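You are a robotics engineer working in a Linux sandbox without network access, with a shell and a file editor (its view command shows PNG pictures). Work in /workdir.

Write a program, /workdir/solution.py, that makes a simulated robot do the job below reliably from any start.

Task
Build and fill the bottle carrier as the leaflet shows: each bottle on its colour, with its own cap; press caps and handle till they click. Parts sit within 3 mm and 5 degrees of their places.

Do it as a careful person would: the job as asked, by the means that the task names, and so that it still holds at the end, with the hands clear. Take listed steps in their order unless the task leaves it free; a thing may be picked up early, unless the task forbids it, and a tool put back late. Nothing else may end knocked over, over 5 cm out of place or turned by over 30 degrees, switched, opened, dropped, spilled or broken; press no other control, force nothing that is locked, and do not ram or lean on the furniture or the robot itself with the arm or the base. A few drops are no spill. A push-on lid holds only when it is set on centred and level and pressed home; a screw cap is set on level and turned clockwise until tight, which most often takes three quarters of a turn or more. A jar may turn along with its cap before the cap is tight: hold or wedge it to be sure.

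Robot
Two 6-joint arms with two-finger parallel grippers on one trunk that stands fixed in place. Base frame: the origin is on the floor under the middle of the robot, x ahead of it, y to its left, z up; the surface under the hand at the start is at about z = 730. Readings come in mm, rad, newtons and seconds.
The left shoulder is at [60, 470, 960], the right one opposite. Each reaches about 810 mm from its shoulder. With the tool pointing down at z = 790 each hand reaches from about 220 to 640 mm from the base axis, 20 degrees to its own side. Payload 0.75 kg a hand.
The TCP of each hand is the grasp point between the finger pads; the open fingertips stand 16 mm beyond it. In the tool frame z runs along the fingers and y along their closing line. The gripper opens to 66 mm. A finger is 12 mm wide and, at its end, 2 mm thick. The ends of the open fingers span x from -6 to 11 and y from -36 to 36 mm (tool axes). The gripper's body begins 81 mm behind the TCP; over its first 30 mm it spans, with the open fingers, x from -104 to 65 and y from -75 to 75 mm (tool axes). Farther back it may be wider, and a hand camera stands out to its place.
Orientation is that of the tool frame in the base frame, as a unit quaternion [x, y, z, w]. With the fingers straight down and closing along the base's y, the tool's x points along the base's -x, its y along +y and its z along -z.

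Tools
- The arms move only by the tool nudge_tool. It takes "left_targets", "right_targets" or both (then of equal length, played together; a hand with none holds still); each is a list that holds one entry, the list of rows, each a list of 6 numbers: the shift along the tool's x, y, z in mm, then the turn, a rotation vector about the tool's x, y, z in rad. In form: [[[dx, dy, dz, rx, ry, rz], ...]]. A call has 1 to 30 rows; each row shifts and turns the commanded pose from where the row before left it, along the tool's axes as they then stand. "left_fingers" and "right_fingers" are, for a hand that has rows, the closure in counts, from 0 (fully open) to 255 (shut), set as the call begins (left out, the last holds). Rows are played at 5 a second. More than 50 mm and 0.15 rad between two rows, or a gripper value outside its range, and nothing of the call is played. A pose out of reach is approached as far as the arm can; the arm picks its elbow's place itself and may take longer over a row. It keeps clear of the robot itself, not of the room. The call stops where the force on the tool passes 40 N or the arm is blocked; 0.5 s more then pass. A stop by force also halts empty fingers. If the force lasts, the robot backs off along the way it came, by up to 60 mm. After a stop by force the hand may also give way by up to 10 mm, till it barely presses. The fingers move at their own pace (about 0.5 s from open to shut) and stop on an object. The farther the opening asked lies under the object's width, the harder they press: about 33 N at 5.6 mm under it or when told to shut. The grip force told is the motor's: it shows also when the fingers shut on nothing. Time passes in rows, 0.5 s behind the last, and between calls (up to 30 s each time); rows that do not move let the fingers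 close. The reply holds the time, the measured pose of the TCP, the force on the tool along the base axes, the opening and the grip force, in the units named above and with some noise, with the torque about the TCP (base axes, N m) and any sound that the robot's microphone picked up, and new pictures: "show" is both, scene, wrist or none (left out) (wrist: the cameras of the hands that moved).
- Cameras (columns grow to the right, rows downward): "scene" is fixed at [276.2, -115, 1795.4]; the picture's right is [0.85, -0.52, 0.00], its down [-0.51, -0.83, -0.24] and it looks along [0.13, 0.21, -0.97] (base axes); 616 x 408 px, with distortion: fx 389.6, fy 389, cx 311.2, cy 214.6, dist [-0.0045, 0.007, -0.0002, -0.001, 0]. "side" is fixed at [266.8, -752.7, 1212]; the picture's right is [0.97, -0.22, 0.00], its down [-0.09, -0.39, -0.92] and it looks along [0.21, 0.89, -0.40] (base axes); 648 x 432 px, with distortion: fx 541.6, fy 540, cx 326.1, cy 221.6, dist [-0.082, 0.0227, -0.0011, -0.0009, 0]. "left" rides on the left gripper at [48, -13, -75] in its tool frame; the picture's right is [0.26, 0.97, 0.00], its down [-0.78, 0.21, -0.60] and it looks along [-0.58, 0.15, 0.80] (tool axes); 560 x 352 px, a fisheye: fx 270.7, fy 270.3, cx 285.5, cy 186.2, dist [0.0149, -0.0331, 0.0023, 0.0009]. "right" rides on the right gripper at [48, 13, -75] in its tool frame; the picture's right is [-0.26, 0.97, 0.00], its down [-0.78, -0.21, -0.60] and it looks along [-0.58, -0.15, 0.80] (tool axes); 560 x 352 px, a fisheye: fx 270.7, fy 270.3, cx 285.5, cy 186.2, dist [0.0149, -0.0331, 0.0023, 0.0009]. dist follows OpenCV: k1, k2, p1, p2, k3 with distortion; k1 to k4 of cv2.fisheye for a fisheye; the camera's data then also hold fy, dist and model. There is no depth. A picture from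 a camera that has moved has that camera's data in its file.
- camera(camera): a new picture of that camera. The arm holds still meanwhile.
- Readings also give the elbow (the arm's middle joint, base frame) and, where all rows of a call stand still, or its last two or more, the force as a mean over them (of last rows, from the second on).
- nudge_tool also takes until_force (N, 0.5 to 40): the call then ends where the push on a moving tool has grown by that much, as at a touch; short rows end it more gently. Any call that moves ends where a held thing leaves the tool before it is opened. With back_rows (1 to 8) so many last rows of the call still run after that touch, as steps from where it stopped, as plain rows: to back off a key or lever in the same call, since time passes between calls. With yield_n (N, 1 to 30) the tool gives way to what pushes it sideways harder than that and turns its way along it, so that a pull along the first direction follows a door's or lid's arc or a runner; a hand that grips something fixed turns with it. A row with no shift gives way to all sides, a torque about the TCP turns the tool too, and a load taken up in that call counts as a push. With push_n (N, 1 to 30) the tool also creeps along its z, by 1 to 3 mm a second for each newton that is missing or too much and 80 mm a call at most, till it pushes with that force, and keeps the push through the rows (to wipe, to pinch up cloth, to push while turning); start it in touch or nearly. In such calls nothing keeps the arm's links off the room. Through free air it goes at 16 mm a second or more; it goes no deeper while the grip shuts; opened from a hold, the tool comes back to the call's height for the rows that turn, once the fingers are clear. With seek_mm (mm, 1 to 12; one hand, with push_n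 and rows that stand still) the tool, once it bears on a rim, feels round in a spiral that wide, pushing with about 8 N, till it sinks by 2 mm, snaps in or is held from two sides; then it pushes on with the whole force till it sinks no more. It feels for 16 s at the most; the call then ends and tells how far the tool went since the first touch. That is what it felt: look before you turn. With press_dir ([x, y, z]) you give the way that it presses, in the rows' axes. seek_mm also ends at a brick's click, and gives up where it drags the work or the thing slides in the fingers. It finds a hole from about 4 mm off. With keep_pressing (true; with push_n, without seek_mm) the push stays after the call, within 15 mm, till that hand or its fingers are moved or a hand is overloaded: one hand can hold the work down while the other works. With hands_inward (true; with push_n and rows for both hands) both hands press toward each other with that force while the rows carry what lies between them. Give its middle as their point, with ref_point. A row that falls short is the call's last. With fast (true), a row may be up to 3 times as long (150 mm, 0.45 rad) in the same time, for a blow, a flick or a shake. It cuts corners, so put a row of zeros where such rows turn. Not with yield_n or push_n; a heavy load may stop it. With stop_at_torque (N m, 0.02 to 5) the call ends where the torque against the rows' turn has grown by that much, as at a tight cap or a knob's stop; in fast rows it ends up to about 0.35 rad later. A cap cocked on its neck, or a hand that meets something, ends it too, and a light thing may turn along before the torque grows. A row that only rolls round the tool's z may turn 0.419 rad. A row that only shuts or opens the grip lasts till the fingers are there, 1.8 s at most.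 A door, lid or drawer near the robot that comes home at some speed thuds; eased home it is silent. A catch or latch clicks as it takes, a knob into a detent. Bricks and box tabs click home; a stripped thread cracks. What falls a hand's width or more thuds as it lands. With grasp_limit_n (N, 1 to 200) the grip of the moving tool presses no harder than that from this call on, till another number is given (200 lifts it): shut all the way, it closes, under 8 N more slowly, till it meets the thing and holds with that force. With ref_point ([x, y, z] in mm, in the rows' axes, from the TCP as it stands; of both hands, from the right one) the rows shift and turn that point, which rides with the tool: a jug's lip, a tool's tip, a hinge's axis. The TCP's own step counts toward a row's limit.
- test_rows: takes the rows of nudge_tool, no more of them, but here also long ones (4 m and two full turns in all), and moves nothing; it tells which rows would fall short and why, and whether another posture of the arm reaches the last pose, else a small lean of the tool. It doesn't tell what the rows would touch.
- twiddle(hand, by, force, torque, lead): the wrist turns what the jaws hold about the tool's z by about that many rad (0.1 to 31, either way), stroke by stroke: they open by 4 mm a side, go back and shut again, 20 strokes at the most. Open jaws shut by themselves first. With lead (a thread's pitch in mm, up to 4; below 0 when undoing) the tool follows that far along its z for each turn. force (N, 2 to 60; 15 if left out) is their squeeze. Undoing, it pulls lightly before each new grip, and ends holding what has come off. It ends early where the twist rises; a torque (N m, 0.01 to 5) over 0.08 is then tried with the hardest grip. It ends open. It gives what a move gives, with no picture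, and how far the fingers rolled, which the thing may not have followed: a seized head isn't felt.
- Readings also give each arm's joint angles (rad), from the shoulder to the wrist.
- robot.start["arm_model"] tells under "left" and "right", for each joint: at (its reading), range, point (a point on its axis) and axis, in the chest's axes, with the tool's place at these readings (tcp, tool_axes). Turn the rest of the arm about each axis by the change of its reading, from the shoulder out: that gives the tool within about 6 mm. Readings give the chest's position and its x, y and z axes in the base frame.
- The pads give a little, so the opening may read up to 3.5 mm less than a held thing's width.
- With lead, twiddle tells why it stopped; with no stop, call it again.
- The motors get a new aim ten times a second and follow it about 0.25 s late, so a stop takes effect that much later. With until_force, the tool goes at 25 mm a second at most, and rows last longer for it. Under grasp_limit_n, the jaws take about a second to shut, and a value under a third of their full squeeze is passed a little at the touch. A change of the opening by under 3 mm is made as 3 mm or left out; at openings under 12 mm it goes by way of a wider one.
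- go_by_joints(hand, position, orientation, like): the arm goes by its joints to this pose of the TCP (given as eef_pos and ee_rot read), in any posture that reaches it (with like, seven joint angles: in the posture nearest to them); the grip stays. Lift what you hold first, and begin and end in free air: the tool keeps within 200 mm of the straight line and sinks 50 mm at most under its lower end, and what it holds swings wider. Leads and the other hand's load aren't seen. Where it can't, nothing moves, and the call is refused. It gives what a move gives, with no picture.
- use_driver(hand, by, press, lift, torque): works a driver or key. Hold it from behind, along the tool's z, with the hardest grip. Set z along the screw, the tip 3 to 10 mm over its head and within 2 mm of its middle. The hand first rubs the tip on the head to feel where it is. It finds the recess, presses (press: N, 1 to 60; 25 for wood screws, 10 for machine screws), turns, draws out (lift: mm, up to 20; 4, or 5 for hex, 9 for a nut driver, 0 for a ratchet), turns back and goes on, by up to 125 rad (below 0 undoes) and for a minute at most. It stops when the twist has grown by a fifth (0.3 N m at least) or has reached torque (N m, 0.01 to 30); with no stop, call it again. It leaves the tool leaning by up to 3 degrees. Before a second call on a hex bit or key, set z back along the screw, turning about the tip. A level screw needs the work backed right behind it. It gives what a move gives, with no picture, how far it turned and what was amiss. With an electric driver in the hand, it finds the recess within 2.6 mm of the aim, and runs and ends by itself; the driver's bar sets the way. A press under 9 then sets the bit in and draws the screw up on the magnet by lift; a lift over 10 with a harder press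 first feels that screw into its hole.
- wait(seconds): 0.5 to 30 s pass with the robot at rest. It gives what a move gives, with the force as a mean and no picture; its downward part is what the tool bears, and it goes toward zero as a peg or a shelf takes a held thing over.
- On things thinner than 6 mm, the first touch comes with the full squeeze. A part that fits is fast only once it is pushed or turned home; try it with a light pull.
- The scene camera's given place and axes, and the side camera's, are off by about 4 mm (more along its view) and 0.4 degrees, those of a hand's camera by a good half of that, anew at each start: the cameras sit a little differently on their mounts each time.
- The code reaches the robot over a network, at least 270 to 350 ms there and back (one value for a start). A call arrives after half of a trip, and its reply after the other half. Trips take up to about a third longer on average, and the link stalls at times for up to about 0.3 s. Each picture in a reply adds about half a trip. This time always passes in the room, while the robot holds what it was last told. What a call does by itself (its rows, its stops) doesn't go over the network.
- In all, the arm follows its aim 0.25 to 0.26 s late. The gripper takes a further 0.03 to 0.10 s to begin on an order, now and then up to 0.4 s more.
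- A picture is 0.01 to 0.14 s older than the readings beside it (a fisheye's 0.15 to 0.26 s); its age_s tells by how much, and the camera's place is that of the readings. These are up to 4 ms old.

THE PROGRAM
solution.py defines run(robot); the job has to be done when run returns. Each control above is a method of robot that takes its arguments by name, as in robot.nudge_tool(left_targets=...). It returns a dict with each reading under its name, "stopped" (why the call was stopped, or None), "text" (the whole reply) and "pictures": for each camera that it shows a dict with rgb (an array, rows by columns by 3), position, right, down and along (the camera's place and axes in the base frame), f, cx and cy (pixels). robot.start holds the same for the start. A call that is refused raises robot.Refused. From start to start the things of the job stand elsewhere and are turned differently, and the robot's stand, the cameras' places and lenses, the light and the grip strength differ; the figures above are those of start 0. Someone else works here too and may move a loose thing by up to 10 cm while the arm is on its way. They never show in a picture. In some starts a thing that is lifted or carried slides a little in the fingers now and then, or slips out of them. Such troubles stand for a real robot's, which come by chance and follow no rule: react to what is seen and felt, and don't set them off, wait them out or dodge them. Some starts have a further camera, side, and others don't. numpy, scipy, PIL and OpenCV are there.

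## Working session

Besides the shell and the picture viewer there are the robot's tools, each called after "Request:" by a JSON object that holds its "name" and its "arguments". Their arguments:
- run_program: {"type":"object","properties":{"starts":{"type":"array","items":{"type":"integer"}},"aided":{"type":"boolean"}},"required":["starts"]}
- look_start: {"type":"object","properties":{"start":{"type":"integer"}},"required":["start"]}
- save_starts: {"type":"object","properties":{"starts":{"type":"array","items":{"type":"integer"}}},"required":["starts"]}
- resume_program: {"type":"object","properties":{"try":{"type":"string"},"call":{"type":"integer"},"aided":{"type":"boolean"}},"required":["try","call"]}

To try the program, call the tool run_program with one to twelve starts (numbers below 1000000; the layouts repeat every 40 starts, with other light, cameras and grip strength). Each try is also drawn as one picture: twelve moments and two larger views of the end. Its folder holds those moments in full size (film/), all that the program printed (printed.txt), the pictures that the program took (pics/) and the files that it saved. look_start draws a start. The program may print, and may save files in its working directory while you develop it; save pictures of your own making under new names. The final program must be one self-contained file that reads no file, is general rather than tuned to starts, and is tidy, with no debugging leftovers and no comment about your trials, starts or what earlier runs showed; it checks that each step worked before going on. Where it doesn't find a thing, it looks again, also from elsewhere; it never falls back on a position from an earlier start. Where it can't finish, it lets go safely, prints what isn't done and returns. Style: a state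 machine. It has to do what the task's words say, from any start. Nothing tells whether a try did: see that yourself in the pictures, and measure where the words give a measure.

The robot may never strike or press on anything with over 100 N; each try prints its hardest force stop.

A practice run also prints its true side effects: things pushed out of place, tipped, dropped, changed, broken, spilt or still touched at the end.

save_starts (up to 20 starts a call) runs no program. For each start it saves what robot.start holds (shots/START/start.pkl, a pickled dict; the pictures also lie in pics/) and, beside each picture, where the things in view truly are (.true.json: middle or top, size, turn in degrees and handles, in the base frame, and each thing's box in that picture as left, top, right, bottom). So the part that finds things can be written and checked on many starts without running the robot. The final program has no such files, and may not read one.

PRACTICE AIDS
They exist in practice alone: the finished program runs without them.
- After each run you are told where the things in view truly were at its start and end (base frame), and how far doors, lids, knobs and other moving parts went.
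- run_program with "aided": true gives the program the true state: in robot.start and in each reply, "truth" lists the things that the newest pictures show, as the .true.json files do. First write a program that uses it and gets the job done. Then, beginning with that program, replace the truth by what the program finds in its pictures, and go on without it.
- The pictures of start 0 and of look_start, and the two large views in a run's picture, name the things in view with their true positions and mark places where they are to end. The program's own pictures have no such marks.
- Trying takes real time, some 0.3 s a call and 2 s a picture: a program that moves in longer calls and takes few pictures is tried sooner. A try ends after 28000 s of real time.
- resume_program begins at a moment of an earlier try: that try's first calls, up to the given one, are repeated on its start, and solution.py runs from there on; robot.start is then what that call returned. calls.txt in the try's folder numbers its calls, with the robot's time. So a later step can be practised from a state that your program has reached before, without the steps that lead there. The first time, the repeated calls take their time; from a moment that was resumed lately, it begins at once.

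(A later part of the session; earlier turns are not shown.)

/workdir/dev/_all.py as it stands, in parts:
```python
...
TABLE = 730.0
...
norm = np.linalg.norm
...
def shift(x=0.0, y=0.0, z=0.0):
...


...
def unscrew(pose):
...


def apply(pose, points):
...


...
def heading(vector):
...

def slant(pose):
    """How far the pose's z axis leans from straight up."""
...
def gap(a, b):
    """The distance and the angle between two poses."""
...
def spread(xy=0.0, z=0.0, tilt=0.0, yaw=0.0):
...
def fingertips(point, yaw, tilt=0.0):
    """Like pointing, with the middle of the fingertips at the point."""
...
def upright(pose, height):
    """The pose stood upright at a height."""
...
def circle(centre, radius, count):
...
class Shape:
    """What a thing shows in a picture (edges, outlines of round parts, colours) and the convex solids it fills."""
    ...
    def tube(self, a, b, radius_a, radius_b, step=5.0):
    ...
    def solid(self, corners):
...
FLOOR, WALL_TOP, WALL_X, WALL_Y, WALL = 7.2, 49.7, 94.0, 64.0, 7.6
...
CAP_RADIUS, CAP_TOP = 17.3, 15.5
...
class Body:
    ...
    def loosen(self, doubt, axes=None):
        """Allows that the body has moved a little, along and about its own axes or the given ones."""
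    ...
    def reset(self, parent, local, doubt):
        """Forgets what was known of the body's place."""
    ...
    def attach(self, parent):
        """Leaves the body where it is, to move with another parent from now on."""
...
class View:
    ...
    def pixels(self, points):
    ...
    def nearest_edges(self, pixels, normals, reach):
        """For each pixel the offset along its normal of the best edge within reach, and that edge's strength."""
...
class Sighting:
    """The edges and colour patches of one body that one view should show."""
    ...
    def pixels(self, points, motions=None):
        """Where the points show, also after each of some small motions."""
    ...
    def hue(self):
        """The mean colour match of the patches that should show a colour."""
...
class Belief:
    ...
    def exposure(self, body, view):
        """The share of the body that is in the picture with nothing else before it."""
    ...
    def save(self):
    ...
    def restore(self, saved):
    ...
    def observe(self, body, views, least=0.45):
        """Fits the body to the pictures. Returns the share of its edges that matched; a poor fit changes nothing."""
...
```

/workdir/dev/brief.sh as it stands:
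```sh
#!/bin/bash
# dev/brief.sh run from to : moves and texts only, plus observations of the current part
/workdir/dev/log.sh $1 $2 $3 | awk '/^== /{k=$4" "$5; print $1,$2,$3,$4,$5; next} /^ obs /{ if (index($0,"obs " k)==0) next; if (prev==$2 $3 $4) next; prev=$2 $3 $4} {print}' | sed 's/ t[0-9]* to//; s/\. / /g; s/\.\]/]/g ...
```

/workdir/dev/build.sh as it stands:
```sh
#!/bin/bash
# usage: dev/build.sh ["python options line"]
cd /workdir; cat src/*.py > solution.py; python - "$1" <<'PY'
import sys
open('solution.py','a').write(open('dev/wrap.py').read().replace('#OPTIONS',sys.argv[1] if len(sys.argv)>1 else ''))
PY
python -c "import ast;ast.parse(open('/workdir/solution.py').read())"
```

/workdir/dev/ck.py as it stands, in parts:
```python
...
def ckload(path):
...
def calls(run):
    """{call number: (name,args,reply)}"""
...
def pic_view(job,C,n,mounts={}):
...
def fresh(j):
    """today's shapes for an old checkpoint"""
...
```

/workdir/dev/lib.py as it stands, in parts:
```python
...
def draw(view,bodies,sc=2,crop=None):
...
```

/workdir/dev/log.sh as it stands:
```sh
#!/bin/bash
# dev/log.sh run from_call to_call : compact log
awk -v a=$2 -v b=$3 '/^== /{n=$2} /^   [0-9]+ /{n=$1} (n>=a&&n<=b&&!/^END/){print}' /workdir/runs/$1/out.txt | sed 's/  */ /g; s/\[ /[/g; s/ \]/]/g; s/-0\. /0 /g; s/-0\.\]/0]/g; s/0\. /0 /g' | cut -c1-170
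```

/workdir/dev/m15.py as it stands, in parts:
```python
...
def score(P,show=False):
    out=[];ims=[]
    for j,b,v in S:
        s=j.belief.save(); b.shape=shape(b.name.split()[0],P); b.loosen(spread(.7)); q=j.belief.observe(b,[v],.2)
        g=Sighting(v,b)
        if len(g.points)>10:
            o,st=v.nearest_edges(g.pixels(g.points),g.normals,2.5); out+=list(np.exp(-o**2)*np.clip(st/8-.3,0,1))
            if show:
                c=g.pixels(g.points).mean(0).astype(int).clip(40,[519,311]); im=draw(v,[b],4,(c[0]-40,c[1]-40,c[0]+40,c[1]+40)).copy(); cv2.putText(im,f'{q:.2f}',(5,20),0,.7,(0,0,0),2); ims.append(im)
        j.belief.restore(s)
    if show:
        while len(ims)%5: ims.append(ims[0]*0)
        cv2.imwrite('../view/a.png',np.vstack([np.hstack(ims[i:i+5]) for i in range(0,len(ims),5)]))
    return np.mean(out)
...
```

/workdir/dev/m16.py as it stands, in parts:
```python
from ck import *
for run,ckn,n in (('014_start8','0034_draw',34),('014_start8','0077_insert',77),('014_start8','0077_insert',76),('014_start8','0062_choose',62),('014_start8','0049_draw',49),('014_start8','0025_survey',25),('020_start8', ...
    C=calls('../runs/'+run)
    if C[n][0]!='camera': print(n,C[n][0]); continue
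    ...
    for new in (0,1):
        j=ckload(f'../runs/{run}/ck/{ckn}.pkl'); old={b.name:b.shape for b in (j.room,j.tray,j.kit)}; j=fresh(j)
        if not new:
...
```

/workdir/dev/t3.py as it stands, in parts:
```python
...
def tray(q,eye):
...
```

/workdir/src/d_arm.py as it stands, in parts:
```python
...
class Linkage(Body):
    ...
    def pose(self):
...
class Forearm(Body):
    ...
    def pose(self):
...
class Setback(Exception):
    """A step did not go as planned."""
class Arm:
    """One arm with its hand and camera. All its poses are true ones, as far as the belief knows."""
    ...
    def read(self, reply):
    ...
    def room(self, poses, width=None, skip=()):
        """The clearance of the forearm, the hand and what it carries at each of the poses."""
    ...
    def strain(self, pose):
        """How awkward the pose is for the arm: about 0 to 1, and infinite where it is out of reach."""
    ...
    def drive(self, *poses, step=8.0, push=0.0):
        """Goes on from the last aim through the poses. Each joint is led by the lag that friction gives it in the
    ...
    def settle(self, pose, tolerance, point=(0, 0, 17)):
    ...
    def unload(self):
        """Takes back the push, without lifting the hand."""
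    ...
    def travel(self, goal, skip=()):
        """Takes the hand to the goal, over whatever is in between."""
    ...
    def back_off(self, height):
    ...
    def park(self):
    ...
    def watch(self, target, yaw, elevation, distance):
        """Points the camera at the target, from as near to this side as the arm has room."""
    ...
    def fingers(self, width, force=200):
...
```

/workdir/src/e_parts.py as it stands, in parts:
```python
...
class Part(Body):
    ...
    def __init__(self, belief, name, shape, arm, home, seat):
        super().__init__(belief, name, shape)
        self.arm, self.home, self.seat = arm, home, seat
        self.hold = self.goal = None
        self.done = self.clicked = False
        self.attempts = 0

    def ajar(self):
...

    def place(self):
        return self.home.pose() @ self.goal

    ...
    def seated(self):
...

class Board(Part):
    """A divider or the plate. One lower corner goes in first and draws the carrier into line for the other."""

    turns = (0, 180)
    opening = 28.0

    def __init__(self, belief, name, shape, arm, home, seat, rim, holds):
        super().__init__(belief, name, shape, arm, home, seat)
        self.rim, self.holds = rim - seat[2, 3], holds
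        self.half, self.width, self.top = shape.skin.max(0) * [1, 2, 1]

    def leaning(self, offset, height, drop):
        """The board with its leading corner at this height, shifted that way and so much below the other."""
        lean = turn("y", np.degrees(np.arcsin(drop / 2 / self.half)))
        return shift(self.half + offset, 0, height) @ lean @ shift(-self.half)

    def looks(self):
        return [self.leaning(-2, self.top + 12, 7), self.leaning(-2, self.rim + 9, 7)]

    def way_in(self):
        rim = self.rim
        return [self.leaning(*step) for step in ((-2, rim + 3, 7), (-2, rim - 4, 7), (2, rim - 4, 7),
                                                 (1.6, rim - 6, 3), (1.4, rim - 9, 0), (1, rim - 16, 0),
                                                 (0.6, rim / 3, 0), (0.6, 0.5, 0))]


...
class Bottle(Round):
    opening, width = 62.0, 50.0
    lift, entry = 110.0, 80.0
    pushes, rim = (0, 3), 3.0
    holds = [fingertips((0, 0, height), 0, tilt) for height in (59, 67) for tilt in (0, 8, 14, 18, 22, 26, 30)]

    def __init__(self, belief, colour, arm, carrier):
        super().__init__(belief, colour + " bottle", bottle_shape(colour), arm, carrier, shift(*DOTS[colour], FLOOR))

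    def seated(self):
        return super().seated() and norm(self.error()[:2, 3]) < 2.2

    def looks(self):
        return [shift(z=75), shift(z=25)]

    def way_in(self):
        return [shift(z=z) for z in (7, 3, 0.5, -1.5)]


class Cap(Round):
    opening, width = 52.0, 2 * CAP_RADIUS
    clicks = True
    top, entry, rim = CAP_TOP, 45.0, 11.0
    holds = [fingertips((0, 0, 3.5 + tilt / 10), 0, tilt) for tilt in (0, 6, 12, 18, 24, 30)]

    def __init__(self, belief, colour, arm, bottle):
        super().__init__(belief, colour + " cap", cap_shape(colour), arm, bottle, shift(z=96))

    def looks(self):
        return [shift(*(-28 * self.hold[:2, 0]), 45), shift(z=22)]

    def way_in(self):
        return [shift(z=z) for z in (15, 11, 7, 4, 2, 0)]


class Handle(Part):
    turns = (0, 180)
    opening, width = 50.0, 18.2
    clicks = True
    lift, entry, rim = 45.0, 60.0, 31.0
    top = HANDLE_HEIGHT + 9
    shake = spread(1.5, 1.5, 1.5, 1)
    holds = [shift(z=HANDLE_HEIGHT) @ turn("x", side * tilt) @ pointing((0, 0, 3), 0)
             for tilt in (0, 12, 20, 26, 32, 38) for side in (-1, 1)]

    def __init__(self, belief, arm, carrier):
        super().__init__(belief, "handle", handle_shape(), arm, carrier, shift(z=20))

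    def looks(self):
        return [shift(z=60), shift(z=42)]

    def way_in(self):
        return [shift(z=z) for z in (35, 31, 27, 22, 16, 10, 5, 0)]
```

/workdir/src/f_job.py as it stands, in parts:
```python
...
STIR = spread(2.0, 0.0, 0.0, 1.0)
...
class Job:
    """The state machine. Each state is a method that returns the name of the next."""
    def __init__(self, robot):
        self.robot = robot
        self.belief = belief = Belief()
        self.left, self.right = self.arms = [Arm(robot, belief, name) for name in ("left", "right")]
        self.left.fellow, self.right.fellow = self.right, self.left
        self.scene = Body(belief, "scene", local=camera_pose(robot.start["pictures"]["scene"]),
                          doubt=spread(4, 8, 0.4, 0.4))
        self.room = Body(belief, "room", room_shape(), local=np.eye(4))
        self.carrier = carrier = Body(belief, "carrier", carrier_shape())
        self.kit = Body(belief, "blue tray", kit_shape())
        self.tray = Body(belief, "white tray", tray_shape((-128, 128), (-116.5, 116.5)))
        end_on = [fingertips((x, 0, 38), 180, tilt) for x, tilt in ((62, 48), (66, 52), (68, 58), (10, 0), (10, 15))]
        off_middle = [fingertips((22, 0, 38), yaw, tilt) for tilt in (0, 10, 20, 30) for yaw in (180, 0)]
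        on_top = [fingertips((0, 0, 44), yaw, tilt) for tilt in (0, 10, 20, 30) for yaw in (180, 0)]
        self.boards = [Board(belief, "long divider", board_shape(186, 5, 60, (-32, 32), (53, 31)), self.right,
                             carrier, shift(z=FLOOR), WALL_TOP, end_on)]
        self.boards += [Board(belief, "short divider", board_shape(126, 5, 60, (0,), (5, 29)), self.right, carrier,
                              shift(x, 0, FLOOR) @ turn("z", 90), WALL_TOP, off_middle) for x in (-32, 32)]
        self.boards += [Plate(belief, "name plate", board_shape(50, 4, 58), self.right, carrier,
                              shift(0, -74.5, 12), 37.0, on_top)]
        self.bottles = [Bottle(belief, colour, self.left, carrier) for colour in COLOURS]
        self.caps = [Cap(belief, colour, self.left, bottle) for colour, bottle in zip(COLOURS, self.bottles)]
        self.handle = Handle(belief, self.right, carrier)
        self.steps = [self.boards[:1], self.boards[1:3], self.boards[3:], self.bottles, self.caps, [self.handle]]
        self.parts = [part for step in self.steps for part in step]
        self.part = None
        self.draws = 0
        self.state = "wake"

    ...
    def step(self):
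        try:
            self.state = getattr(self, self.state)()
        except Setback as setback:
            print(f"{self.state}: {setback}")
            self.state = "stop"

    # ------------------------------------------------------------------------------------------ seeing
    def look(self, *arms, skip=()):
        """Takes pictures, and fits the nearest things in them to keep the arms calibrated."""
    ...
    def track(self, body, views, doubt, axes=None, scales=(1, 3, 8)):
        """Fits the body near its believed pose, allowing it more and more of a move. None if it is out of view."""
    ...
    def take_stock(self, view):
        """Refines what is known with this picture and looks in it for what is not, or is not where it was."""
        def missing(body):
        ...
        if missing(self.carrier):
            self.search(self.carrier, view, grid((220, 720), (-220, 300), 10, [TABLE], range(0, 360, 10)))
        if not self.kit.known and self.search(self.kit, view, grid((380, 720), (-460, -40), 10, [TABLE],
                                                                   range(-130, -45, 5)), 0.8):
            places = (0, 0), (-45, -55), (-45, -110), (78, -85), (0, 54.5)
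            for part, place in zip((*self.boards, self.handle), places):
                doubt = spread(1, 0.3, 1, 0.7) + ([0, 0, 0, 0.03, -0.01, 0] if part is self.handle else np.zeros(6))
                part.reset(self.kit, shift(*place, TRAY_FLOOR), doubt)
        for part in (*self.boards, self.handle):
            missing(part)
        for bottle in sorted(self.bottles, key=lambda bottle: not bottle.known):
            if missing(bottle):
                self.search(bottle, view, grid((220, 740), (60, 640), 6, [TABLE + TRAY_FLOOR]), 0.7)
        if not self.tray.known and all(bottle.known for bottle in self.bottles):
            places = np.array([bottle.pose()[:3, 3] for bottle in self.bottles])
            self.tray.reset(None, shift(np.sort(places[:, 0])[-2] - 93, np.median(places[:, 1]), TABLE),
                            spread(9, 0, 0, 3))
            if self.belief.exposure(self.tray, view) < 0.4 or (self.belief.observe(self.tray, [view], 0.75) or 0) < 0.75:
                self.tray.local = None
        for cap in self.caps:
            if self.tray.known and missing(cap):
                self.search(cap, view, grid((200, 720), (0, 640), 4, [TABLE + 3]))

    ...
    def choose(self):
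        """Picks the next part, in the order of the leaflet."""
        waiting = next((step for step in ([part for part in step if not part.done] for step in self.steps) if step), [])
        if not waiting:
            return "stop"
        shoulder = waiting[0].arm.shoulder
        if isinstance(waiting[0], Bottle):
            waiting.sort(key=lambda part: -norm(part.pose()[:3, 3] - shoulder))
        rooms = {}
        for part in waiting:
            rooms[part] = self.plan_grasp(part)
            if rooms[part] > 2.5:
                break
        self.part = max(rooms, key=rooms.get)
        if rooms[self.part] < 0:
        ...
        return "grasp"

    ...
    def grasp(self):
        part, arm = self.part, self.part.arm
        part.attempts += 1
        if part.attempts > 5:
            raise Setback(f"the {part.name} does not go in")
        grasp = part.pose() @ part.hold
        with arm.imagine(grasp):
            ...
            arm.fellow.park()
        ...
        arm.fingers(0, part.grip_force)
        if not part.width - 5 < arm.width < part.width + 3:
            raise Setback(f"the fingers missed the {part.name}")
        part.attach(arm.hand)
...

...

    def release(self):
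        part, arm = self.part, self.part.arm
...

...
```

```bash
cd /workdir; dev/brief.sh 023_start8 447 560 150; dev/log.sh 023_start8 485 500 | tail -20
```

```text
== 447 check orange cap
orange cap True False [0.1 -0.4 -0.1 -1.9 1.3 0]
== 447 choose orange cap
== 447 grasp yellow cap
 448 l fingers 54 w 51.8 F 0.1
 450 l [423 431 826] err [-0.1 -0.5 -0.2] 0.5d F [4 0 -2] 
 obs yellow cap 0451l q=0.94 [0.6 -0.5 -0.1 0 0 0]
 452 l [423 422 774] err [0.3 -0.2 0.9] 0.4d F [1 1 2] 
 obs yellow cap 0453l q=0.94 [0.1 -0.1 -0.1 0 0 0]
 454 l [423 418 752] err [-2.2 0.3 -0.8] 0.3d F [-2 0 1] 
 455 l [423 418 752] err [-0.3 -1.5 -1.1] 0.5d F [-3 0 2] 
 456 l [423 418 752] err [0.2 -0.5 -1.4] 0.4d F [-1 1 2] 
 457 l fingers 254 w 33.7 F 32.5
 458 l [424 418 790] err [0.7 0.3 -0.8] 0.4d F [2 1 -3] 
== 458 carry yellow cap
 460 l [358 -100 899] err [2 1.1 -3.9] 0.6d F [-3 8 -2] 
 obs yellow cap 0461l+0462r q=0.91 [0.7 0.2 -0.1 0.5 0.6 -0.1]
 463 l [343 -79 876] err [0.9 0.6 -0.2] 0.5d F [5 -8 -1] [0.9 0.5 21.8]
 obs yellow cap 0464l+0465r q=0.93 [0 0 0 0.1 -0.3 0.1]
== 465 insert yellow cap
 466 l [343 -79 868] err [0.1 0.4 2] 0.3d F [4 -9 -1] [0.1 0.4 17]
 467 l [343 -79 864] err [-0.4 0.8 -1.6] 0.3d F [-2 3 1] [-0.4 0.8 9.4]
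 468 l [343 -79 860] err [-0.4 0.6 0.2] 0.3d F [1 -1 1] [-0.4 0.6 7.2]
 469 l [343 -79 857] err [-0.5 0.5 0.2] 0.3d F [0 0 1] [-0.5 0.5 4.2]
 470 l [343 -79 855] err [-0.3 0.6 -0.4] 0.4d F [0 0 2] [-0.3 0.6 1.6]
 471 l [343 -79 853] err [-0.2 0.4 1.5] 0.4d F [-1 1 3] [-0.2 0.4 1.5]
== 471 release yellow cap
 472 l fingers 74 w 46.4 F 0.0
 473 l [342 -79 915] err [-0.1 1.5 -0.5] 0.3d F [0 -1 -2] 
 obs yellow cap 0474l+0475r q=0.92 [-0.7 0 0.5 1.4 0.4 0]
== 475 press yellow cap
 476 l fingers 193 w 15.5 F 0.0
 477 l [343 -79 892] err [0.1 0.9 -2.1] 0.4d F [0 -1 0] 
 478 l [343 -79 872] err [1.2 1 0.5] 0.4d F [0 -1 1] 
 479 l [343 -79 872] err [-0.2 1 -1.6] 0.3d F [-3 5 1] 
 480 l [343 -79 866] err [0.1 -0.9 2.8] 0.3d F [0 0 3] 
 481 l [343 -79 866] err [0.1 -1.2 1.8] 0.6d F [2 -2 12] 4
 482 l [343 -79 866] err [-0.1 -0.2 1.5] 0.5d F [1 0 12] 8
 TXT 483 ['heard: snap']
 483 l [343 -79 866] err [-0.2 0.2 1] 0.4d F [-2 4 14] 12
 484 l [343 -79 867] err [0 -0.1 0.3] 0.4d F [-1 4 3] 
 485 l [343 -79 923] err [-0.1 0.8 -1.9] 0.3d F [1 -1 -2] 
 obs yellow cap 0486l+0487r q=0.95 [0.2 -0.1 -1.1 -0.8 0.9 0]
== 487 check yellow cap
yellow cap True True [-0.2 -0.1 0.7 -0.3 1.5 0]
== 487 choose yellow cap
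== 487 grasp green cap
 488 l fingers 54 w 51.5 F 0.0
 490 l [464 363 832] err [0 -0.1 1.4] 0.2d F [4 -2 -2] 
 obs green cap 0491l q=0.90 [0.2 -0.6 0 0 0 0]
 492 l [464 363 779] err [0.6 0.2 0.2] 0.4d F [-1 0 0] 
 obs green cap 0493l q=0.00 REJ 
grasp: the green cap has moved
== 493 stop green cap
 obs yellow bottle 0487r q=0.96 [-0.1 -0.1 0 0 0 0]
 obs purple bottle 0487r q=0.83 [-0.1 0.1 0 0 0 0]
 obs orange cap 0487r q=0.08 REJ 
 obs orange bottle 0487r q=0.95 [0 0.1 0 0 0 0]
 obs yellow cap 0486l+0487r q=0.95 [0.2 -0.1 -1.1 -0.8 0.9 0]
== 487 check yellow cap t=762 real=79 cpu=5
yellow cap True True [-0.2 -0.1 0.7 -0.3 1.5 0]
== 487 choose yellow cap t=762 real=79 cpu=5
== 487 grasp green cap t=762 real=79 cpu=5
 488 l fingers 54 w 51.5 F 0.0
 490 l t773 to [464. 363. 832.] err [0 -0.1 1.4] 0.2d F [4. -2. -2.] 
 obs blue cap 0491l q=1.00 [0 0 0 0 0 0.]
 obs green cap 0491l q=0.90 [0.2 -0.6 0 0 0 0.]
 492 l t776 to [464. 363. 779.] err [0.6 0.2 0.2] 0.4d F [-1. 0 0.] 
 obs blue cap 0493l q=1.00 [0 0 0 0 0 0]
 obs green cap 0493l q=0.00 REJ 
 obs green cap 0493l q=0.01 REJ 
 obs green cap 0493l q=0.01 REJ 
grasp: the green cap has moved
== 493 stop green cap t=776 real=89 cpu=5
```

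```bash
cd /workdir; python - <<'E'
s=open('src/f_job.py').read()
def rep(a,b,cnt=1):
    global s
    assert s.count(a)>=1,a
    s=s.replace(a,b) if cnt==0 else s.replace(a,b,cnt)
rep('''        except Setback as setback:
            print(f"{self.state}: {setback}")
            self.state = "stop"
''','''        except (Setback, self.robot.Refused) as setback:
            print(f"{self.state}: {setback}")
            self.setbacks += 1
            self.state = None if self.state == "finish" else "recover" if self.setbacks < 16 else "finish"
''')
rep("        self.draws = 0\n","        self.draws = self.setbacks = 0\n        self.lost_at = None\n")
rep('''        for part in (*self.boards, self.handle):
            missing(part)
        for bottle in sorted(self.bottles, key=lambda bottle: not bottle.known):
            if missing(bottle):''','''        for part in (*self.boards, self.handle):
            missing(part)
        for bottle in sorted(self.bottles, key=lambda bottle: not bottle.known):
            if not bottle.done and missing(bottle):''')
rep("            if self.tray.known and missing(cap):","            if self.tray.known and not cap.done and missing(cap):")
rep('''        if not waiting:
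            return "stop"
''','''        if not waiting:
            return "finish"
        if not all(part.known for part in waiting):
            self.part = next(part for part in waiting if not part.known)
            return "locate"
''')
rep('''        part.attempts += 1
        if part.attempts > 5:
            raise Setback(f"the {part.name} does not go in")
''','''        part.attempts += 1
        if part.attempts > 6:
            return "finish"
''')
rep('''        if not part.width - 5 < arm.width < part.width + 3:
''','''        if not part.fits(arm.width):
''')
i=s.index("    def release(self):")
s=s[:i]+'''    def review(self, part):
        """Looks with both cameras how the part and what bears it stand now."""
        homes = [self.carrier] + [part.home] * (part.home is not self.carrier)
        views = self.look(*self.arms, skip=[part, *homes])
        self.track(self.carrier, views, STIR / 2)
        for home in homes[1:]:
            self.track(home, views, spread(0.7))
        if not self.track(part, views, part.shake):
            raise Setback(f"the {part.name} is not where it was left")

    def release(self):
        part, arm = self.part, self.part.arm
        arm.fingers(part.ajar())
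        part.attach(part.home)
        if isinstance(part, Bottle) and abs(part.error()[2, 3]) < 5:
            part.reset(part.home, upright(part.local, FLOOR), spread(0.3))
        arm.back_off(60)
        self.review(part)
        return "check"

    def press(self):
        """Presses on the middle of the part, harder and harder till it clicks."""
        part, arm = self.part, self.part.arm
        part.presses += 1
        arm.fingers(part.pressing_width)
        top = apply(part.pose(), (0, 0, part.top))
        yaws = range(-180, 180, 15) if isinstance(part, Round) else heading(part.pose()[:3, 1]) + np.array([0, 180])
        options = [fingertips(top, yaw, tilt) for tilt in (0, 6, 12, 18) for yaw in yaws]
        aim = min(options, key=lambda pose: arm.strain(pose) + (180 - slant(pose)) / 10 + gap(pose, arm.pose())[1] / 200)
        arm.travel(shift(z=25) @ aim)
        arm.settle(shift(z=7) @ aim, 1)
        clicks = arm.clicks
        for push in range(0, 34, 4):
            arm.drive(shift(z=-1) @ aim, push=push)
            aim[2, 3] = min(aim[2, 3], arm.pose()[2, 3])
            if arm.clicks > clicks:
                part.clicked = True
                break
        arm.unload()
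        arm.back_off(55)
        self.review(part)
        return "check"

    def check(self):
        part = self.part
        print(part.name, part.seated(), part.clicked, unscrew(part.error()) * [1, 1, 1, 57, 57, 57])
        part.done = part.seated() and (part.clicked or not part.clicks)
        if not part.done and part.entered() and part.presses < 2:
            return "press"
        return "choose"

    def recover(self):
        """Gets the hands out of what went wrong, and goes on with the part if it is still in the fingers."""
        part = self.part
        if part and part.parent is part.arm.hand:
            if part.fits(part.arm.width):
                part.arm.back_off(np.clip(part.lift - part.error()[2, 3], 0, part.lift))
                return "carry"
            part.attach(None)
        if self.carrier.parent:
            self.carrier.attach(None)
        for arm in self.arms:
            if arm.room([arm.pose()])[0] < 30:
                arm.fingers(min(Arm.OPEN, arm.width + 12))
                arm.back_off(70)
        return "locate" if part else "orient"

    def locate(self):
        """Looks for a part that is not where it should be, first round that place and then everywhere."""
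        part = self.part
        places = [part.pose()[:3, 3]] if part.known else []
        for arm, place in product((part.arm, part.arm.fellow), places + [(500, 300), (350, 0), (500, -250), (350, 450)]):
            target = np.array([*place[:2], TABLE + 20])
            for swing, elevation in ((0, 75), (50, 60)):
                arm.fellow.park()
                if arm.watch(target, heading(target - arm.shoulder) + swing, elevation, 330):
                    view = arm.view()
                    self.take_stock(view)
                    if part.known and self.belief.exposure(part, view) > 0.4 and self.track(part, [view], STIR / 4, scales=(1,)):
                        return "choose"
        return "finish"

    def finish(self):
        for arm in self.arms:
            arm.park()
        for part in self.parts:
            if not part.done:
                print(f"not done: the {part.name}")


def run(robot):
    Job(robot).run()
'''
open('src/f_job.py','w').write(s)
s=open('src/e_parts.py').read()
rep("        self.attempts = 0\n","        self.attempts = self.presses = 0\n")
rep('''    def place(self):''','''    def fits(self, width):
        """Whether fingers that stopped at this width have the part between them."""
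        return max(self.width / 2, self.width - 5) < width < self.width + 3

    def place(self):''')
rep('''

class Board(Part):''','''
    def entered(self):
        """Whether the part is so far in that a push would bring it home."""
        error = self.error()
        return norm(error[:2, 3]) < 3.5 and error[2, 3] < self.rim - 3 and gap(error, np.eye(4))[1] < 8


class Board(Part):''')
rep("    turns = (0, 180)\n    opening = 28.0\n","    turns = (0, 180)\n    opening, pressing_width = 28.0, 0.0\n")
rep("    opening, width = 52.0, 2 * CAP_RADIUS\n","    opening, width, pressing_width = 52.0, 2 * CAP_RADIUS, 16.0\n")
rep("    opening, width = 50.0, 18.2\n","    opening, width, pressing_width = 50.0, 18.2, 40.0\n")
rep("    pushes, rim = (0, 3), 3.0\n","    pushes, rim = (0, 3), 3.0\n    shake = spread(1)\n")
rep("arm, bottle, shift(z=96))","arm, bottle, shift(z=96.5))")
open('src/e_parts.py','w').write(s)
E
dev/build.sh "RESUME='/workdir/runs/023_start8/ck/0487_choose.pkl'"
```

```text
(no output)
```

Request:
{"name": "resume_program", "arguments": {"try": "runs/023_start8", "call": 487, "aided": true}}

```text
start 8: the program ran to its end; ended at 1173 s after 225 calls; force stops 0; side effects: none; picture: runs/024_start8/film.png
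truly, at the start (base frame, mm): plywood carrier base middle [470.0, -12.0, 755.0], turned 2.0 degrees; long divider middle [575.0, -298.0, 766.0], turned -96.0 degrees; short divider middle [525.0, -248.0, 766.0], turned -96.0 degrees; short divider middle [470.0, -242.0, 766.0], turned -96.0 degrees; picnic name plate middle [482.0, -367.0, 765.0], turned -96.0 degrees; red juice bottle middle [575.0, 275.0, 789.0], turned -90.0 degrees; orange juice bottle middle [652.0, 351.0, 789.0], turned -90.0 degrees; yellow juice bottle middle [575.0, 199.0, 789.0], turned -90.0 degrees; green juice bottle middle [652.0, 199.0, 789.0], turned -90.0 degrees; blue juice bottle middle [575.0, 351.0, 789.0], turned -90.0 degrees; purple juice bottle middle [652.0, 275.0, 789.0], turned -90.0 degrees; red juice cap middle [513.0, 187.0, 744.0], turned -90.0 degrees; orange juice cap middle [465.0, 223.0, 744.0], turned -90.0 degrees; yellow juice cap middle [426.0, 413.0, 738.0], turned -10.0 degrees; green juice cap middle [465.0, 363.0, 744.0], turned -90.0 degrees; blue juice cap middle [513.0, 257.0, 744.0], turned -90.0 degrees
truly, at the end (base frame, mm): plywood carrier base middle [306.0, -20.0, 755.0], turned -87.0 degrees; long divider middle [310.0, -19.0, 767.0], turned -87.0 degrees; short divider middle [308.0, 13.0, 767.0], turned -177.0 degrees; short divider middle [312.0, -51.0, 767.0], turned -177.0 degrees; picnic name plate middle [236.0, -24.0, 771.0], turned -87.0 degrees; red juice bottle middle [337.0, 46.0, 790.0], turned -117.0 degrees; orange juice bottle middle [342.0, -19.0, 790.0], turned -162.0 degrees; yellow juice bottle middle [345.0, -82.0, 790.0], turned -87.0 degrees; green juice bottle middle [272.0, 41.0, 790.0], turned -131.0 degrees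; blue juice bottle middle [274.0, -20.0, 790.0], turned -116.0 degrees; purple juice bottle middle [282.0, -89.0, 790.0], turned -147.0 degrees; red juice cap middle [337.0, 46.0, 842.0], turned -72.0 degrees; orange juice cap middle [342.0, -19.0, 842.0], turned -133.0 degrees; yellow juice cap middle [345.0, -82.0, 842.0], turned 24.0 degrees; green juice cap middle [272.0, 41.0, 842.0], turned -128.0 degrees; blue juice cap middle [274.0, -20.0, 842.0], turned -116.0 degrees
```

```bash
cd /workdir; dev/brief.sh 024_start8 487 800 130 | grep -v "^ obs" | awk 'NR>=1' | sed -n '1,400p' | grep -n "" | sed -n '1,16p'; grep -v "^ \|^END" runs/024_start8/out.txt | cut -c1-90 | tail -75
```

```text
1:== 487 choose yellow cap
2:== 487 grasp green cap
3: 488 l fingers 54 w 51.5 F 0.1
4: 490 l [464 363 832] err [0.8 -0.8 1.5] 0.5d F [5 -2 -2] 
5: 492 l [464 363 779] err [0.7 -0.2 0.9] 0.3d F [1 0 2] 
6:grasp: the green cap has moved
7:== 493 recover green cap
8: 494 l fingers 9 w 63.5 F 0.0
9: 495 l [464 363 849] err [-2 0.3 -2.5] 0.2d F [0 -1 -3] 
10:== 495 locate green cap
11: 496 r [300 -330 1000] err [0.2 0.4 0.5] 0.6d F [4 1 2] 
12: 497 l fingers 0 w 63.5 F 0.0
13: 498 l [424 386 991] err [-1 0.2 -2.5] 0.3d F [0 0 -2] 
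14:== 499 choose green cap
15:== 499 grasp green cap
16: 500 l fingers 54 w 51.5 F 0.1
== 487 choose yellow cap t=0 real=0 cpu=1
== 487 grasp green cap t=0 real=0 cpu=1
grasp: the green cap has moved
== 493 recover green cap t=776 real=13 cpu=1
== 495 locate green cap t=780 real=16 cpu=1
== 499 choose green cap t=791 real=25 cpu=2
== 499 grasp green cap t=791 real=25 cpu=2
== 507 carry green cap t=806 real=40 cpu=3
== 514 insert green cap t=819 real=61 cpu=5
== 521 release green cap t=828 real=74 cpu=5
== 525 check green cap t=832 real=80 cpu=5
green cap True False [-0.1 -1.4  0.7 -1.   2.9  0. ]
== 525 press green cap t=832 real=80 cpu=5
== 538 check green cap t=847 real=103 cpu=6
green cap True True [ 0.2 -1.3 -0.5 -1.5  3.1  0. ]
== 538 choose green cap t=847 real=103 cpu=6
== 538 grasp blue cap t=847 real=103 cpu=7
== 546 carry blue cap t=863 real=117 cpu=7
== 553 insert blue cap t=875 real=137 cpu=9
== 561 release blue cap t=885 real=151 cpu=9
== 565 check blue cap t=888 real=157 cpu=10
blue cap True False [-1.1  0.3  0.6 -0.4  2.6  0. ]
== 565 press blue cap t=888 real=157 cpu=10
== 576 check blue cap t=902 real=175 cpu=11
blue cap True True [-1.1  0.5 -0.5 -1.3  3.   0. ]
== 576 choose blue cap t=902 real=175 cpu=11
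== 576 grasp purple cap t=902 real=175 cpu=11
== 587 carry purple cap t=924 real=194 cpu=12
== 595 insert purple cap t=940 real=220 cpu=14
== 602 release purple cap t=949 real=234 cpu=14
== 606 check purple cap t=954 real=242 cpu=15
purple cap True False [ 0.2  0.1  0.9 -0.6  2.2 -0. ]
== 606 press purple cap t=954 real=242 cpu=15
== 615 check purple cap t=965 real=256 cpu=16
purple cap True True [-0.1  0.1 -0.2 -1.4  3.1 -0. ]
== 615 choose purple cap t=965 real=257 cpu=16
== 615 grasp handle t=965 real=257 cpu=16
grasp: the handle has moved
== 622 recover handle t=987 real=274 cpu=17
== 624 locate handle t=991 real=277 cpu=17
== 633 choose handle t=1010 real=293 cpu=18
== 633 grasp handle t=1010 real=293 cpu=18
grasp: the handle has moved
== 638 recover handle t=1018 real=301 cpu=18
== 640 locate handle t=1023 real=303 cpu=18
== 651 choose handle t=1046 real=324 cpu=20
== 651 grasp handle t=1046 real=324 cpu=20
grasp: the handle has moved
== 654 recover handle t=1052 real=329 cpu=20
== 654 locate handle t=1052 real=329 cpu=20
== 663 choose handle t=1071 real=346 cpu=21
== 663 grasp handle t=1071 real=346 cpu=21
grasp: the handle has moved
== 666 recover handle t=1077 real=350 cpu=21
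== 666 locate handle t=1077 real=350 cpu=21
== 675 choose handle t=1096 real=366 cpu=22
== 675 grasp handle t=1096 real=366 cpu=22
grasp: the handle has moved
== 680 recover handle t=1105 real=373 cpu=23
== 682 locate handle t=1109 real=375 cpu=23
== 693 choose handle t=1132 real=394 cpu=24
== 693 grasp handle t=1132 real=394 cpu=24
grasp: the handle has moved
== 698 recover handle t=1140 real=401 cpu=25
== 700 locate handle t=1144 real=404 cpu=25
== 711 choose handle t=1168 real=425 cpu=26
== 711 grasp handle t=1168 real=425 cpu=26
== 711 finish handle t=1168 real=425 cpu=26
not done: the handle
```

View /workdir/runs/024_start8/film.png

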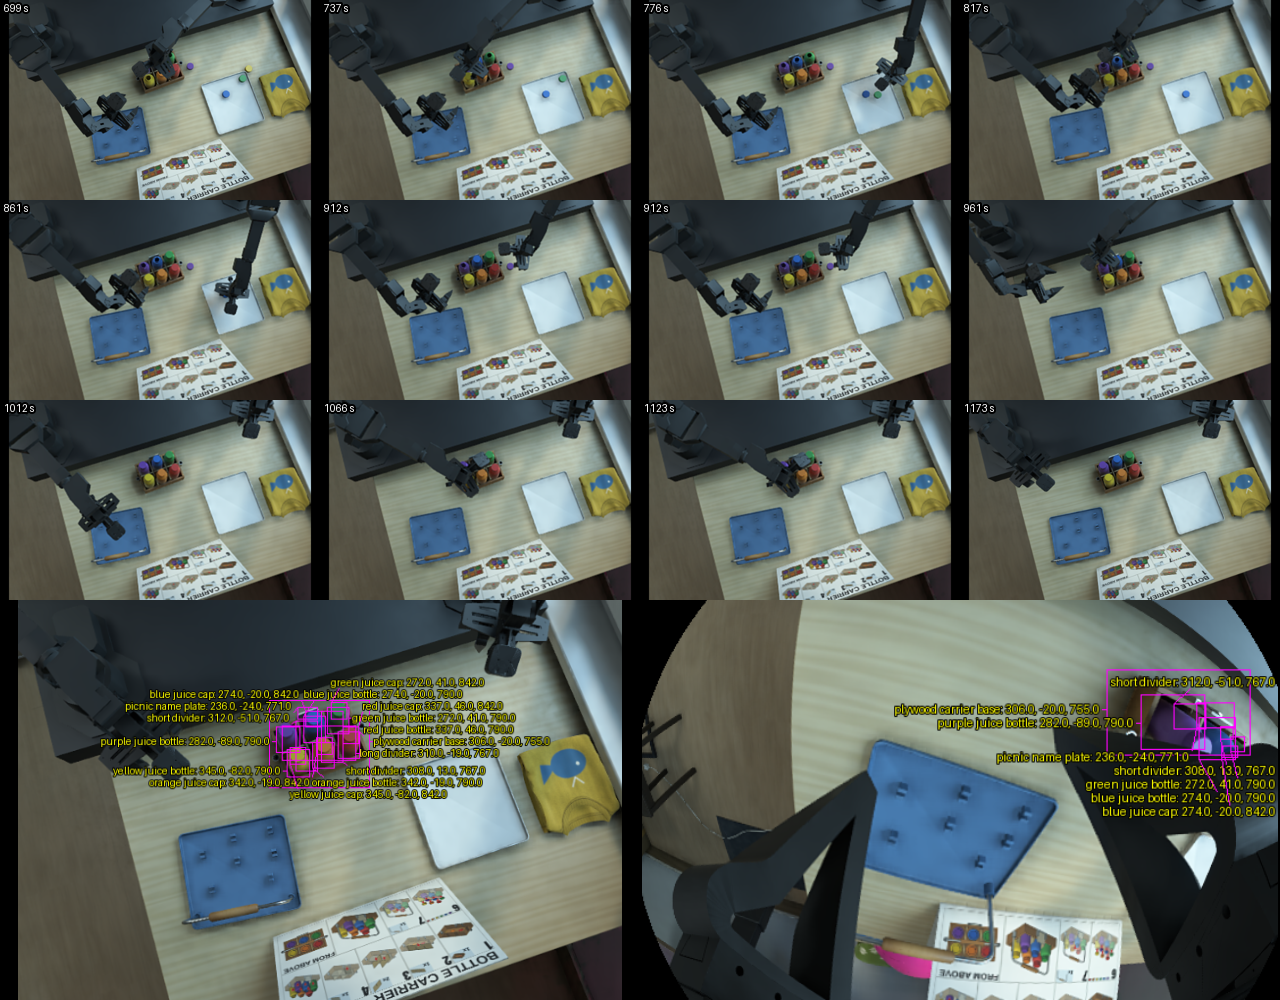

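```bash
cd /workdir; dev/brief.sh 024_start8 587 640 130; ls runs/024_start8/ov | awk '$1>"0615"' | head -8; python dev/mont.py view/a.png 2 1 runs/024_start8/ov/0620r.jpg runs/024_start8/ov/0622r.jpg
```

```text
 587 l [322 141 791] err [0.2 0.1 -0.6] 0.2d F [0 0 -2] 
== 587 carry purple cap
 588 r [328 -278 966] err [0.2 -0.7 0] 0.3d F [4 1 0] 
 590 l [295 -106 900] err [0.3 2.3 -2.9] 0.5d F [-2 9 0] 
 obs purple cap 0591l+0592r q=0.86 [0.6 0.8 0.2 -0.7 -1.3 0.2]
 593 l [281 -84 877] err [0.1 0.2 -1.5] 0.2d F [3 -8 0] [-0.1 0.2 20.5]
 obs purple cap 0594l+0595r q=0.78 [0.1 0.4 0.4 2.2 -0.3 0]
== 595 insert purple cap
 596 l [281 -84 869] err [1.9 0.6 -0.3] 0.4d F [3 -8 -1] [0.6 1.9 14.7]
 597 l [281 -84 869] err [0.3 0.6 -0.4] 0.3d F [3 -8 -2] [-0.4 0.6 14.6]
 598 l [281 -84 865] err [-1 1.7 -5.5] 0.7d F [-1 3 0] [-2 0.1 5.5]
 599 l [281 -84 861] err [-0.5 0 -4.3] 0.6d F [0 -2 2] [-0.2 -0.4 2.8]
 600 l [281 -84 858] err [-0.4 -0.6 -2.7] 0.4d F [1 -1 5] [0.3 -0.7 1.3]
 601 l [281 -84 856] err [-0.1 -1.3 -0.8] 0.5d F [0 0 6] [1 -0.8 1.2]
 602 l [281 -84 854] err [0 -1.8 1.2] 0.5d F [1 -1 8] [1.6 -1 1.2]
== 602 release purple cap
 603 l fingers 74 w 47.0 F 0.1
 604 l [281 -86 916] err [0.6 1.5 -0.4] 0.5d F [1 -1 -3] 
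 obs purple cap 0605l+0606r q=0.86 [0.9 0.9 -0.5 2.5 -0.3 0]
== 606 check purple cap
purple cap True False [0.2 0.1 0.9 -0.6 2.2 0]
== 606 press purple cap
 607 l fingers 193 w 15.8 F 0.0
 608 l [281 -87 892] err [1.1 1.8 -3.1] 0.7d F [-3 7 0] 
 609 l [281 -87 874] err [1.1 0.9 -1.7] 0.3d F [1 -1 1] 
 610 l [281 -87 874] err [0.3 0.3 -6] 0.4d F [1 -4 4] 
 TXT 611 ['heard: snap']
 611 l [281 -87 866] err [1.5 -1.4 1.4] 0.7d F [0 -2 9] 
 612 l [281 -87 868] err [1.5 -1.4 -0.1] 0.6d F [1 -3 8] 
 613 l [283 -88 922] err [0.6 0.6 -0.7] 0.4d F [1 -1 -2] 
 obs purple cap 0614l+0615r q=0.90 [0 0.2 -1.1 1.1 0.5 0]
== 615 check purple cap
purple cap True True [-0.1 0.1 -0.2 -1.4 3.1 0]
== 615 choose purple cap
== 615 grasp handle t=965
 617 l [300 330 1000] err [-1.2 0.6 -1] 0.4d F [3 -2 0] 
 618 r fingers 61 w 49.9 F 0.1
 619 r [618 -301 961] err [-0.8 -1 -1.4] 0.2d F [-6 -2 0] 
 621 r [628 -302 908] err [-1.7 -1.1 -3.5] 0.5d F [0 0 2] 
grasp: the handle has moved
== 622 recover handle t=987
 623 r fingers 15 w 61.7 F 0.0
 624 r [626 -303 973] err [-0.6 1.1 1.9] 0.4d F [-1 0 -2] 
== 624 locate handle t=991
 625 r fingers 0 w 65.9 F 0.0
 626 r [602 -402 970] err [-1.6 -0.7 -1.1] 0.4d F [7 1 0] 
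 628 r [339 -44 989] err [0.6 1.3 2.7] 0.8d F [2 3 -1] 
 630 r [396 -94 970] err [-1.4 0.4 0.1] 0.4d F [5 5 0] 
 632 r [468 -282 989] err [-0.7 -0.1 -0.6] 0.3d F [6 3 0] 
== 633 choose handle t=1010
== 633 grasp handle t=1010
 634 r fingers 61 w 49.9 F 0.0
 635 r [619 -301 961] err [-0.3 0.1 -1.7] 0.4d F [-7 -2 -1] 
 637 r [628 -302 908] err [-0.9 0 -1.7] 0.5d F [1 1 2] 
grasp: the handle has moved
== 638 recover handle t=1018
 639 r fingers 15 w 61.7 F 0.0
 640 r [627 -302 976] err [-0.8 0 -0.2] 0.3d F [0 0 -2] 
== 640 locate handle t=1023
0615r.jpg
0620r.jpg
0622r.jpg
0627r.jpg
0629r.jpg
0631r.jpg
0633r.jpg
0636r.jpg
```

View /workdir/view/a.png

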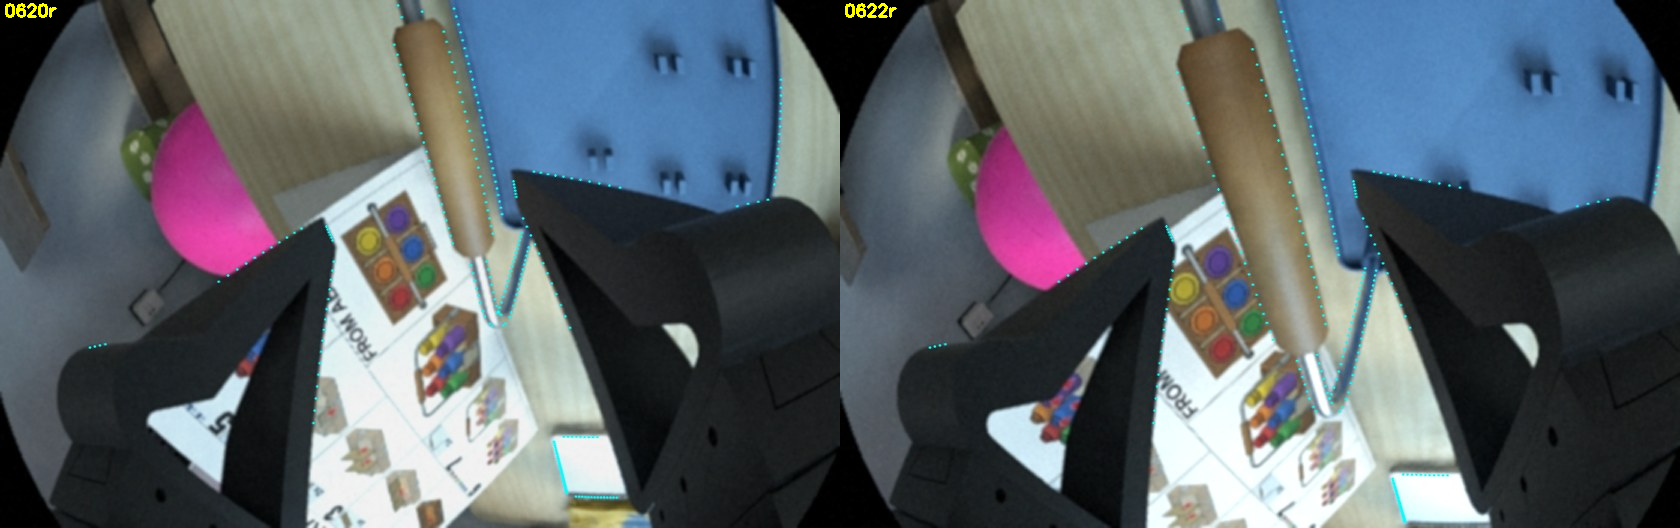

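```bash
cd /workdir; grep "obs handle" runs/024_start8/out.txt | head -20; cd dev; cat > m17.py <<'E'
from ck import *
import lib
S=[]
def add(run,ckn,ns):
    C=calls('../runs/'+run)
    for n in ns:
        j=fresh(ckload(f'../runs/{run}/ck/{ckn}.pkl')); v=pic_view(j,C,n)
        a=getattr(j,C[n][1]['camera']); a.hand.loosen(spread(1,1,.3,.3))
        j.belief.observe(j.kit,[v],.6); b=j.handle
        b.loosen(spread(1,.5,.5,.5)); q=j.belief.observe(b,[v],.2); S.append((j,b,v)); print(n,q,Sighting(v,b).hue(),norm(b.pose()[:3,3]-v.camera.pose()[:3,3]).round())
add('024_start8','0622_recover',(620,622)); add('024_start8','0633_choose',(627,633)); add('024_start8','0638_recover',(636,)); add('014_start8','0034_draw',(28,30)); add('014_start8','0070_carry',(65,67))
def shape(P):
    shape = Shape(); H=P['H']; SX=P['SX']
    rod, bend, grip = P['rod'],P['bend'],P['grip']
    arc = np.radians(np.linspace(0, 90, 5))
    for side in (-1, 1):
        knee = np.c_[side * (SX - bend + bend * np.cos(arc)), 0 * arc, H - bend + bend * np.sin(arc)]
        for a, b in pairwise([(side * SX, 0, 0), *knee, (side * 50, 0, H)]):
            shape.tube(a, b, rod, rod)
            shape.solid([np.add(end, corner) for end in (a, b) for corner in np.r_[np.eye(3), -np.eye(3)] * rod])
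    shape.tube((-46, 0, H), (46, 0, H), grip, grip, 4)
    shape.solid([(x, u, H + v) for x in (-50, 50) for u, v, _ in circle((0, 0, 0), grip, 8)])
    return shape
P=dict(H=148.3,SX=110.5,rod=3.7,bend=27.,grip=9.1)
def score(P,show=False):
    out=[];ims=[]
    for j,b,v in S:
        s=j.belief.save(); b.shape=shape(P); b.loosen(spread(.7,.2,.3,.3)); q=j.belief.observe(b,[v],.2)
        g=Sighting(v,b)
        if len(g.points)>10:
            o,st=v.nearest_edges(g.pixels(g.points),g.normals,2.5); out+=list(np.exp(-o**2)*np.clip(st/8-.3,0,1))
            if show:
                c=g.pixels(g.points).mean(0).astype(int).clip([110,130],[449,221]); im=draw(v,[b],2.4,(c[0]-110,c[1]-130,c[0]+110,c[1]+130)).copy()[:620,:525]; cv2.putText(im,f'{q:.2f}',(5,20),0,.7,(0,0,255),2); ims.append(im)
        j.belief.restore(s)
    if show:
        ims=ims[:4]+ims[5:7]
        cv2.imwrite('../view/a.png',np.vstack([np.hstack(ims[i:i+3]) for i in range(0,len(ims),3)]))
    return np.mean(out)
print(len(S),score(P))
for k,st in(('grip',.2),('rod',.2),('bend',1.5),('SX',.4),('H',.7),('grip',.1),('rod',.1)):
    sc=[score({**P,k:P[k]+d*st}) for d in(-2,-1,0,1,2)]; print(k,P[k],st,(np.array(sc)*1000).round())
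    P[k]+=(np.argmax(sc)-2)*st
print(P); score(P,True)
E
OMP_NUM_THREADS=1 python m17.py
```

```text
      obs handle 0620r q=0.55 [ 0.2  1.2  0.  -0.1  0.   0.2]
      obs handle 0620r q=0.55 [ 0.3  1.3  0.  -0.1  0.   0.2]
      obs handle 0620r q=0.55 [-0.1  1.3  0.  -0.1  0.   0.2]
      obs handle 0622r q=0.47 [ 1.5 -1.   0.  -0.1  0.  -0. ]
      obs handle 0622r q=0.46 [ 1.6 -1.   0.  -0.1  0.  -0. ]
      obs handle 0622r q=0.46 [ 1.8 -1.   0.  -0.1  0.  -0. ]
      obs handle 0627r q=0.29 REJ 
      obs handle 0627r q=0.29 REJ 
      obs handle 0627r q=0.29 REJ 
      obs handle 0629r q=0.80 [ 0.2 -0.   0.  -0.  -0.  -0. ]
      obs handle 0629r q=0.71 [ 1.2  3.6  0.   0.  -0.   0.7]
      obs handle 0633r q=0.57 [ 0.  -0.3 -0.   0.  -0.  -0.1]
      obs handle 0633r q=0.55 [-0.  -1.4  0.   0.  -0.  -0.7]
      obs handle 0633r q=0.56 [ 0.  -0.2  0.   0.  -0.  -0.1]
      obs handle 0636r q=0.56 [ 0.   0.2  0.  -0.1  0.   0.2]
      obs handle 0636r q=0.54 [-0.2  0.2  0.  -0.   0.   0.2]
      obs handle 0636r q=0.55 [-0.5  0.2  0.  -0.   0.   0.2]
      obs handle 0638r q=0.43 REJ 
      obs handle 0638r q=0.44 REJ 
      obs handle 0638r q=0.44 REJ 
620 0.550416168144771 0.1553594 299.0
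622 0.3879798363555561 0.13505627 245.0
627 0.2978857425972819 0.08450659 342.0
633 0.5603834629058838 0.17511983 392.0
636 0.5656679153442383 0.16317344 298.0Traceback (most recent call last):
  File "/workdir/dev/m17.py", line 11, in <module>
    add('024_start8','0622_recover',(620,622)); add('024_start8','0633_choose',(627,633)); add('024_start8','0638_recover',(636,)); add('014_start8','0034_draw',(28,30)); add('014_start8','0070_carry',(65,67))
                                                                                                                                    ~~~^^^^^^^^^^^^^^^^^^^^^^^^^^^^^^^^^^
  File "/workdir/dev/m17.py", line 7, in add
    j=fresh(ckload(f'../runs/{run}/ck/{ckn}.pkl')); v=pic_view(j,C,n)
                                                      ~~~~~~~~^^^^^^^
  File "/workdir/dev/ck.py", line 16, in pic_view
    name=C[n][1]['camera']; a=getattr(job,name); p=C[n][2]['pictures'][name]; st=job.robot.start
         ~~~~~~~^^^^^^^^^^
KeyError: 'camera'
```

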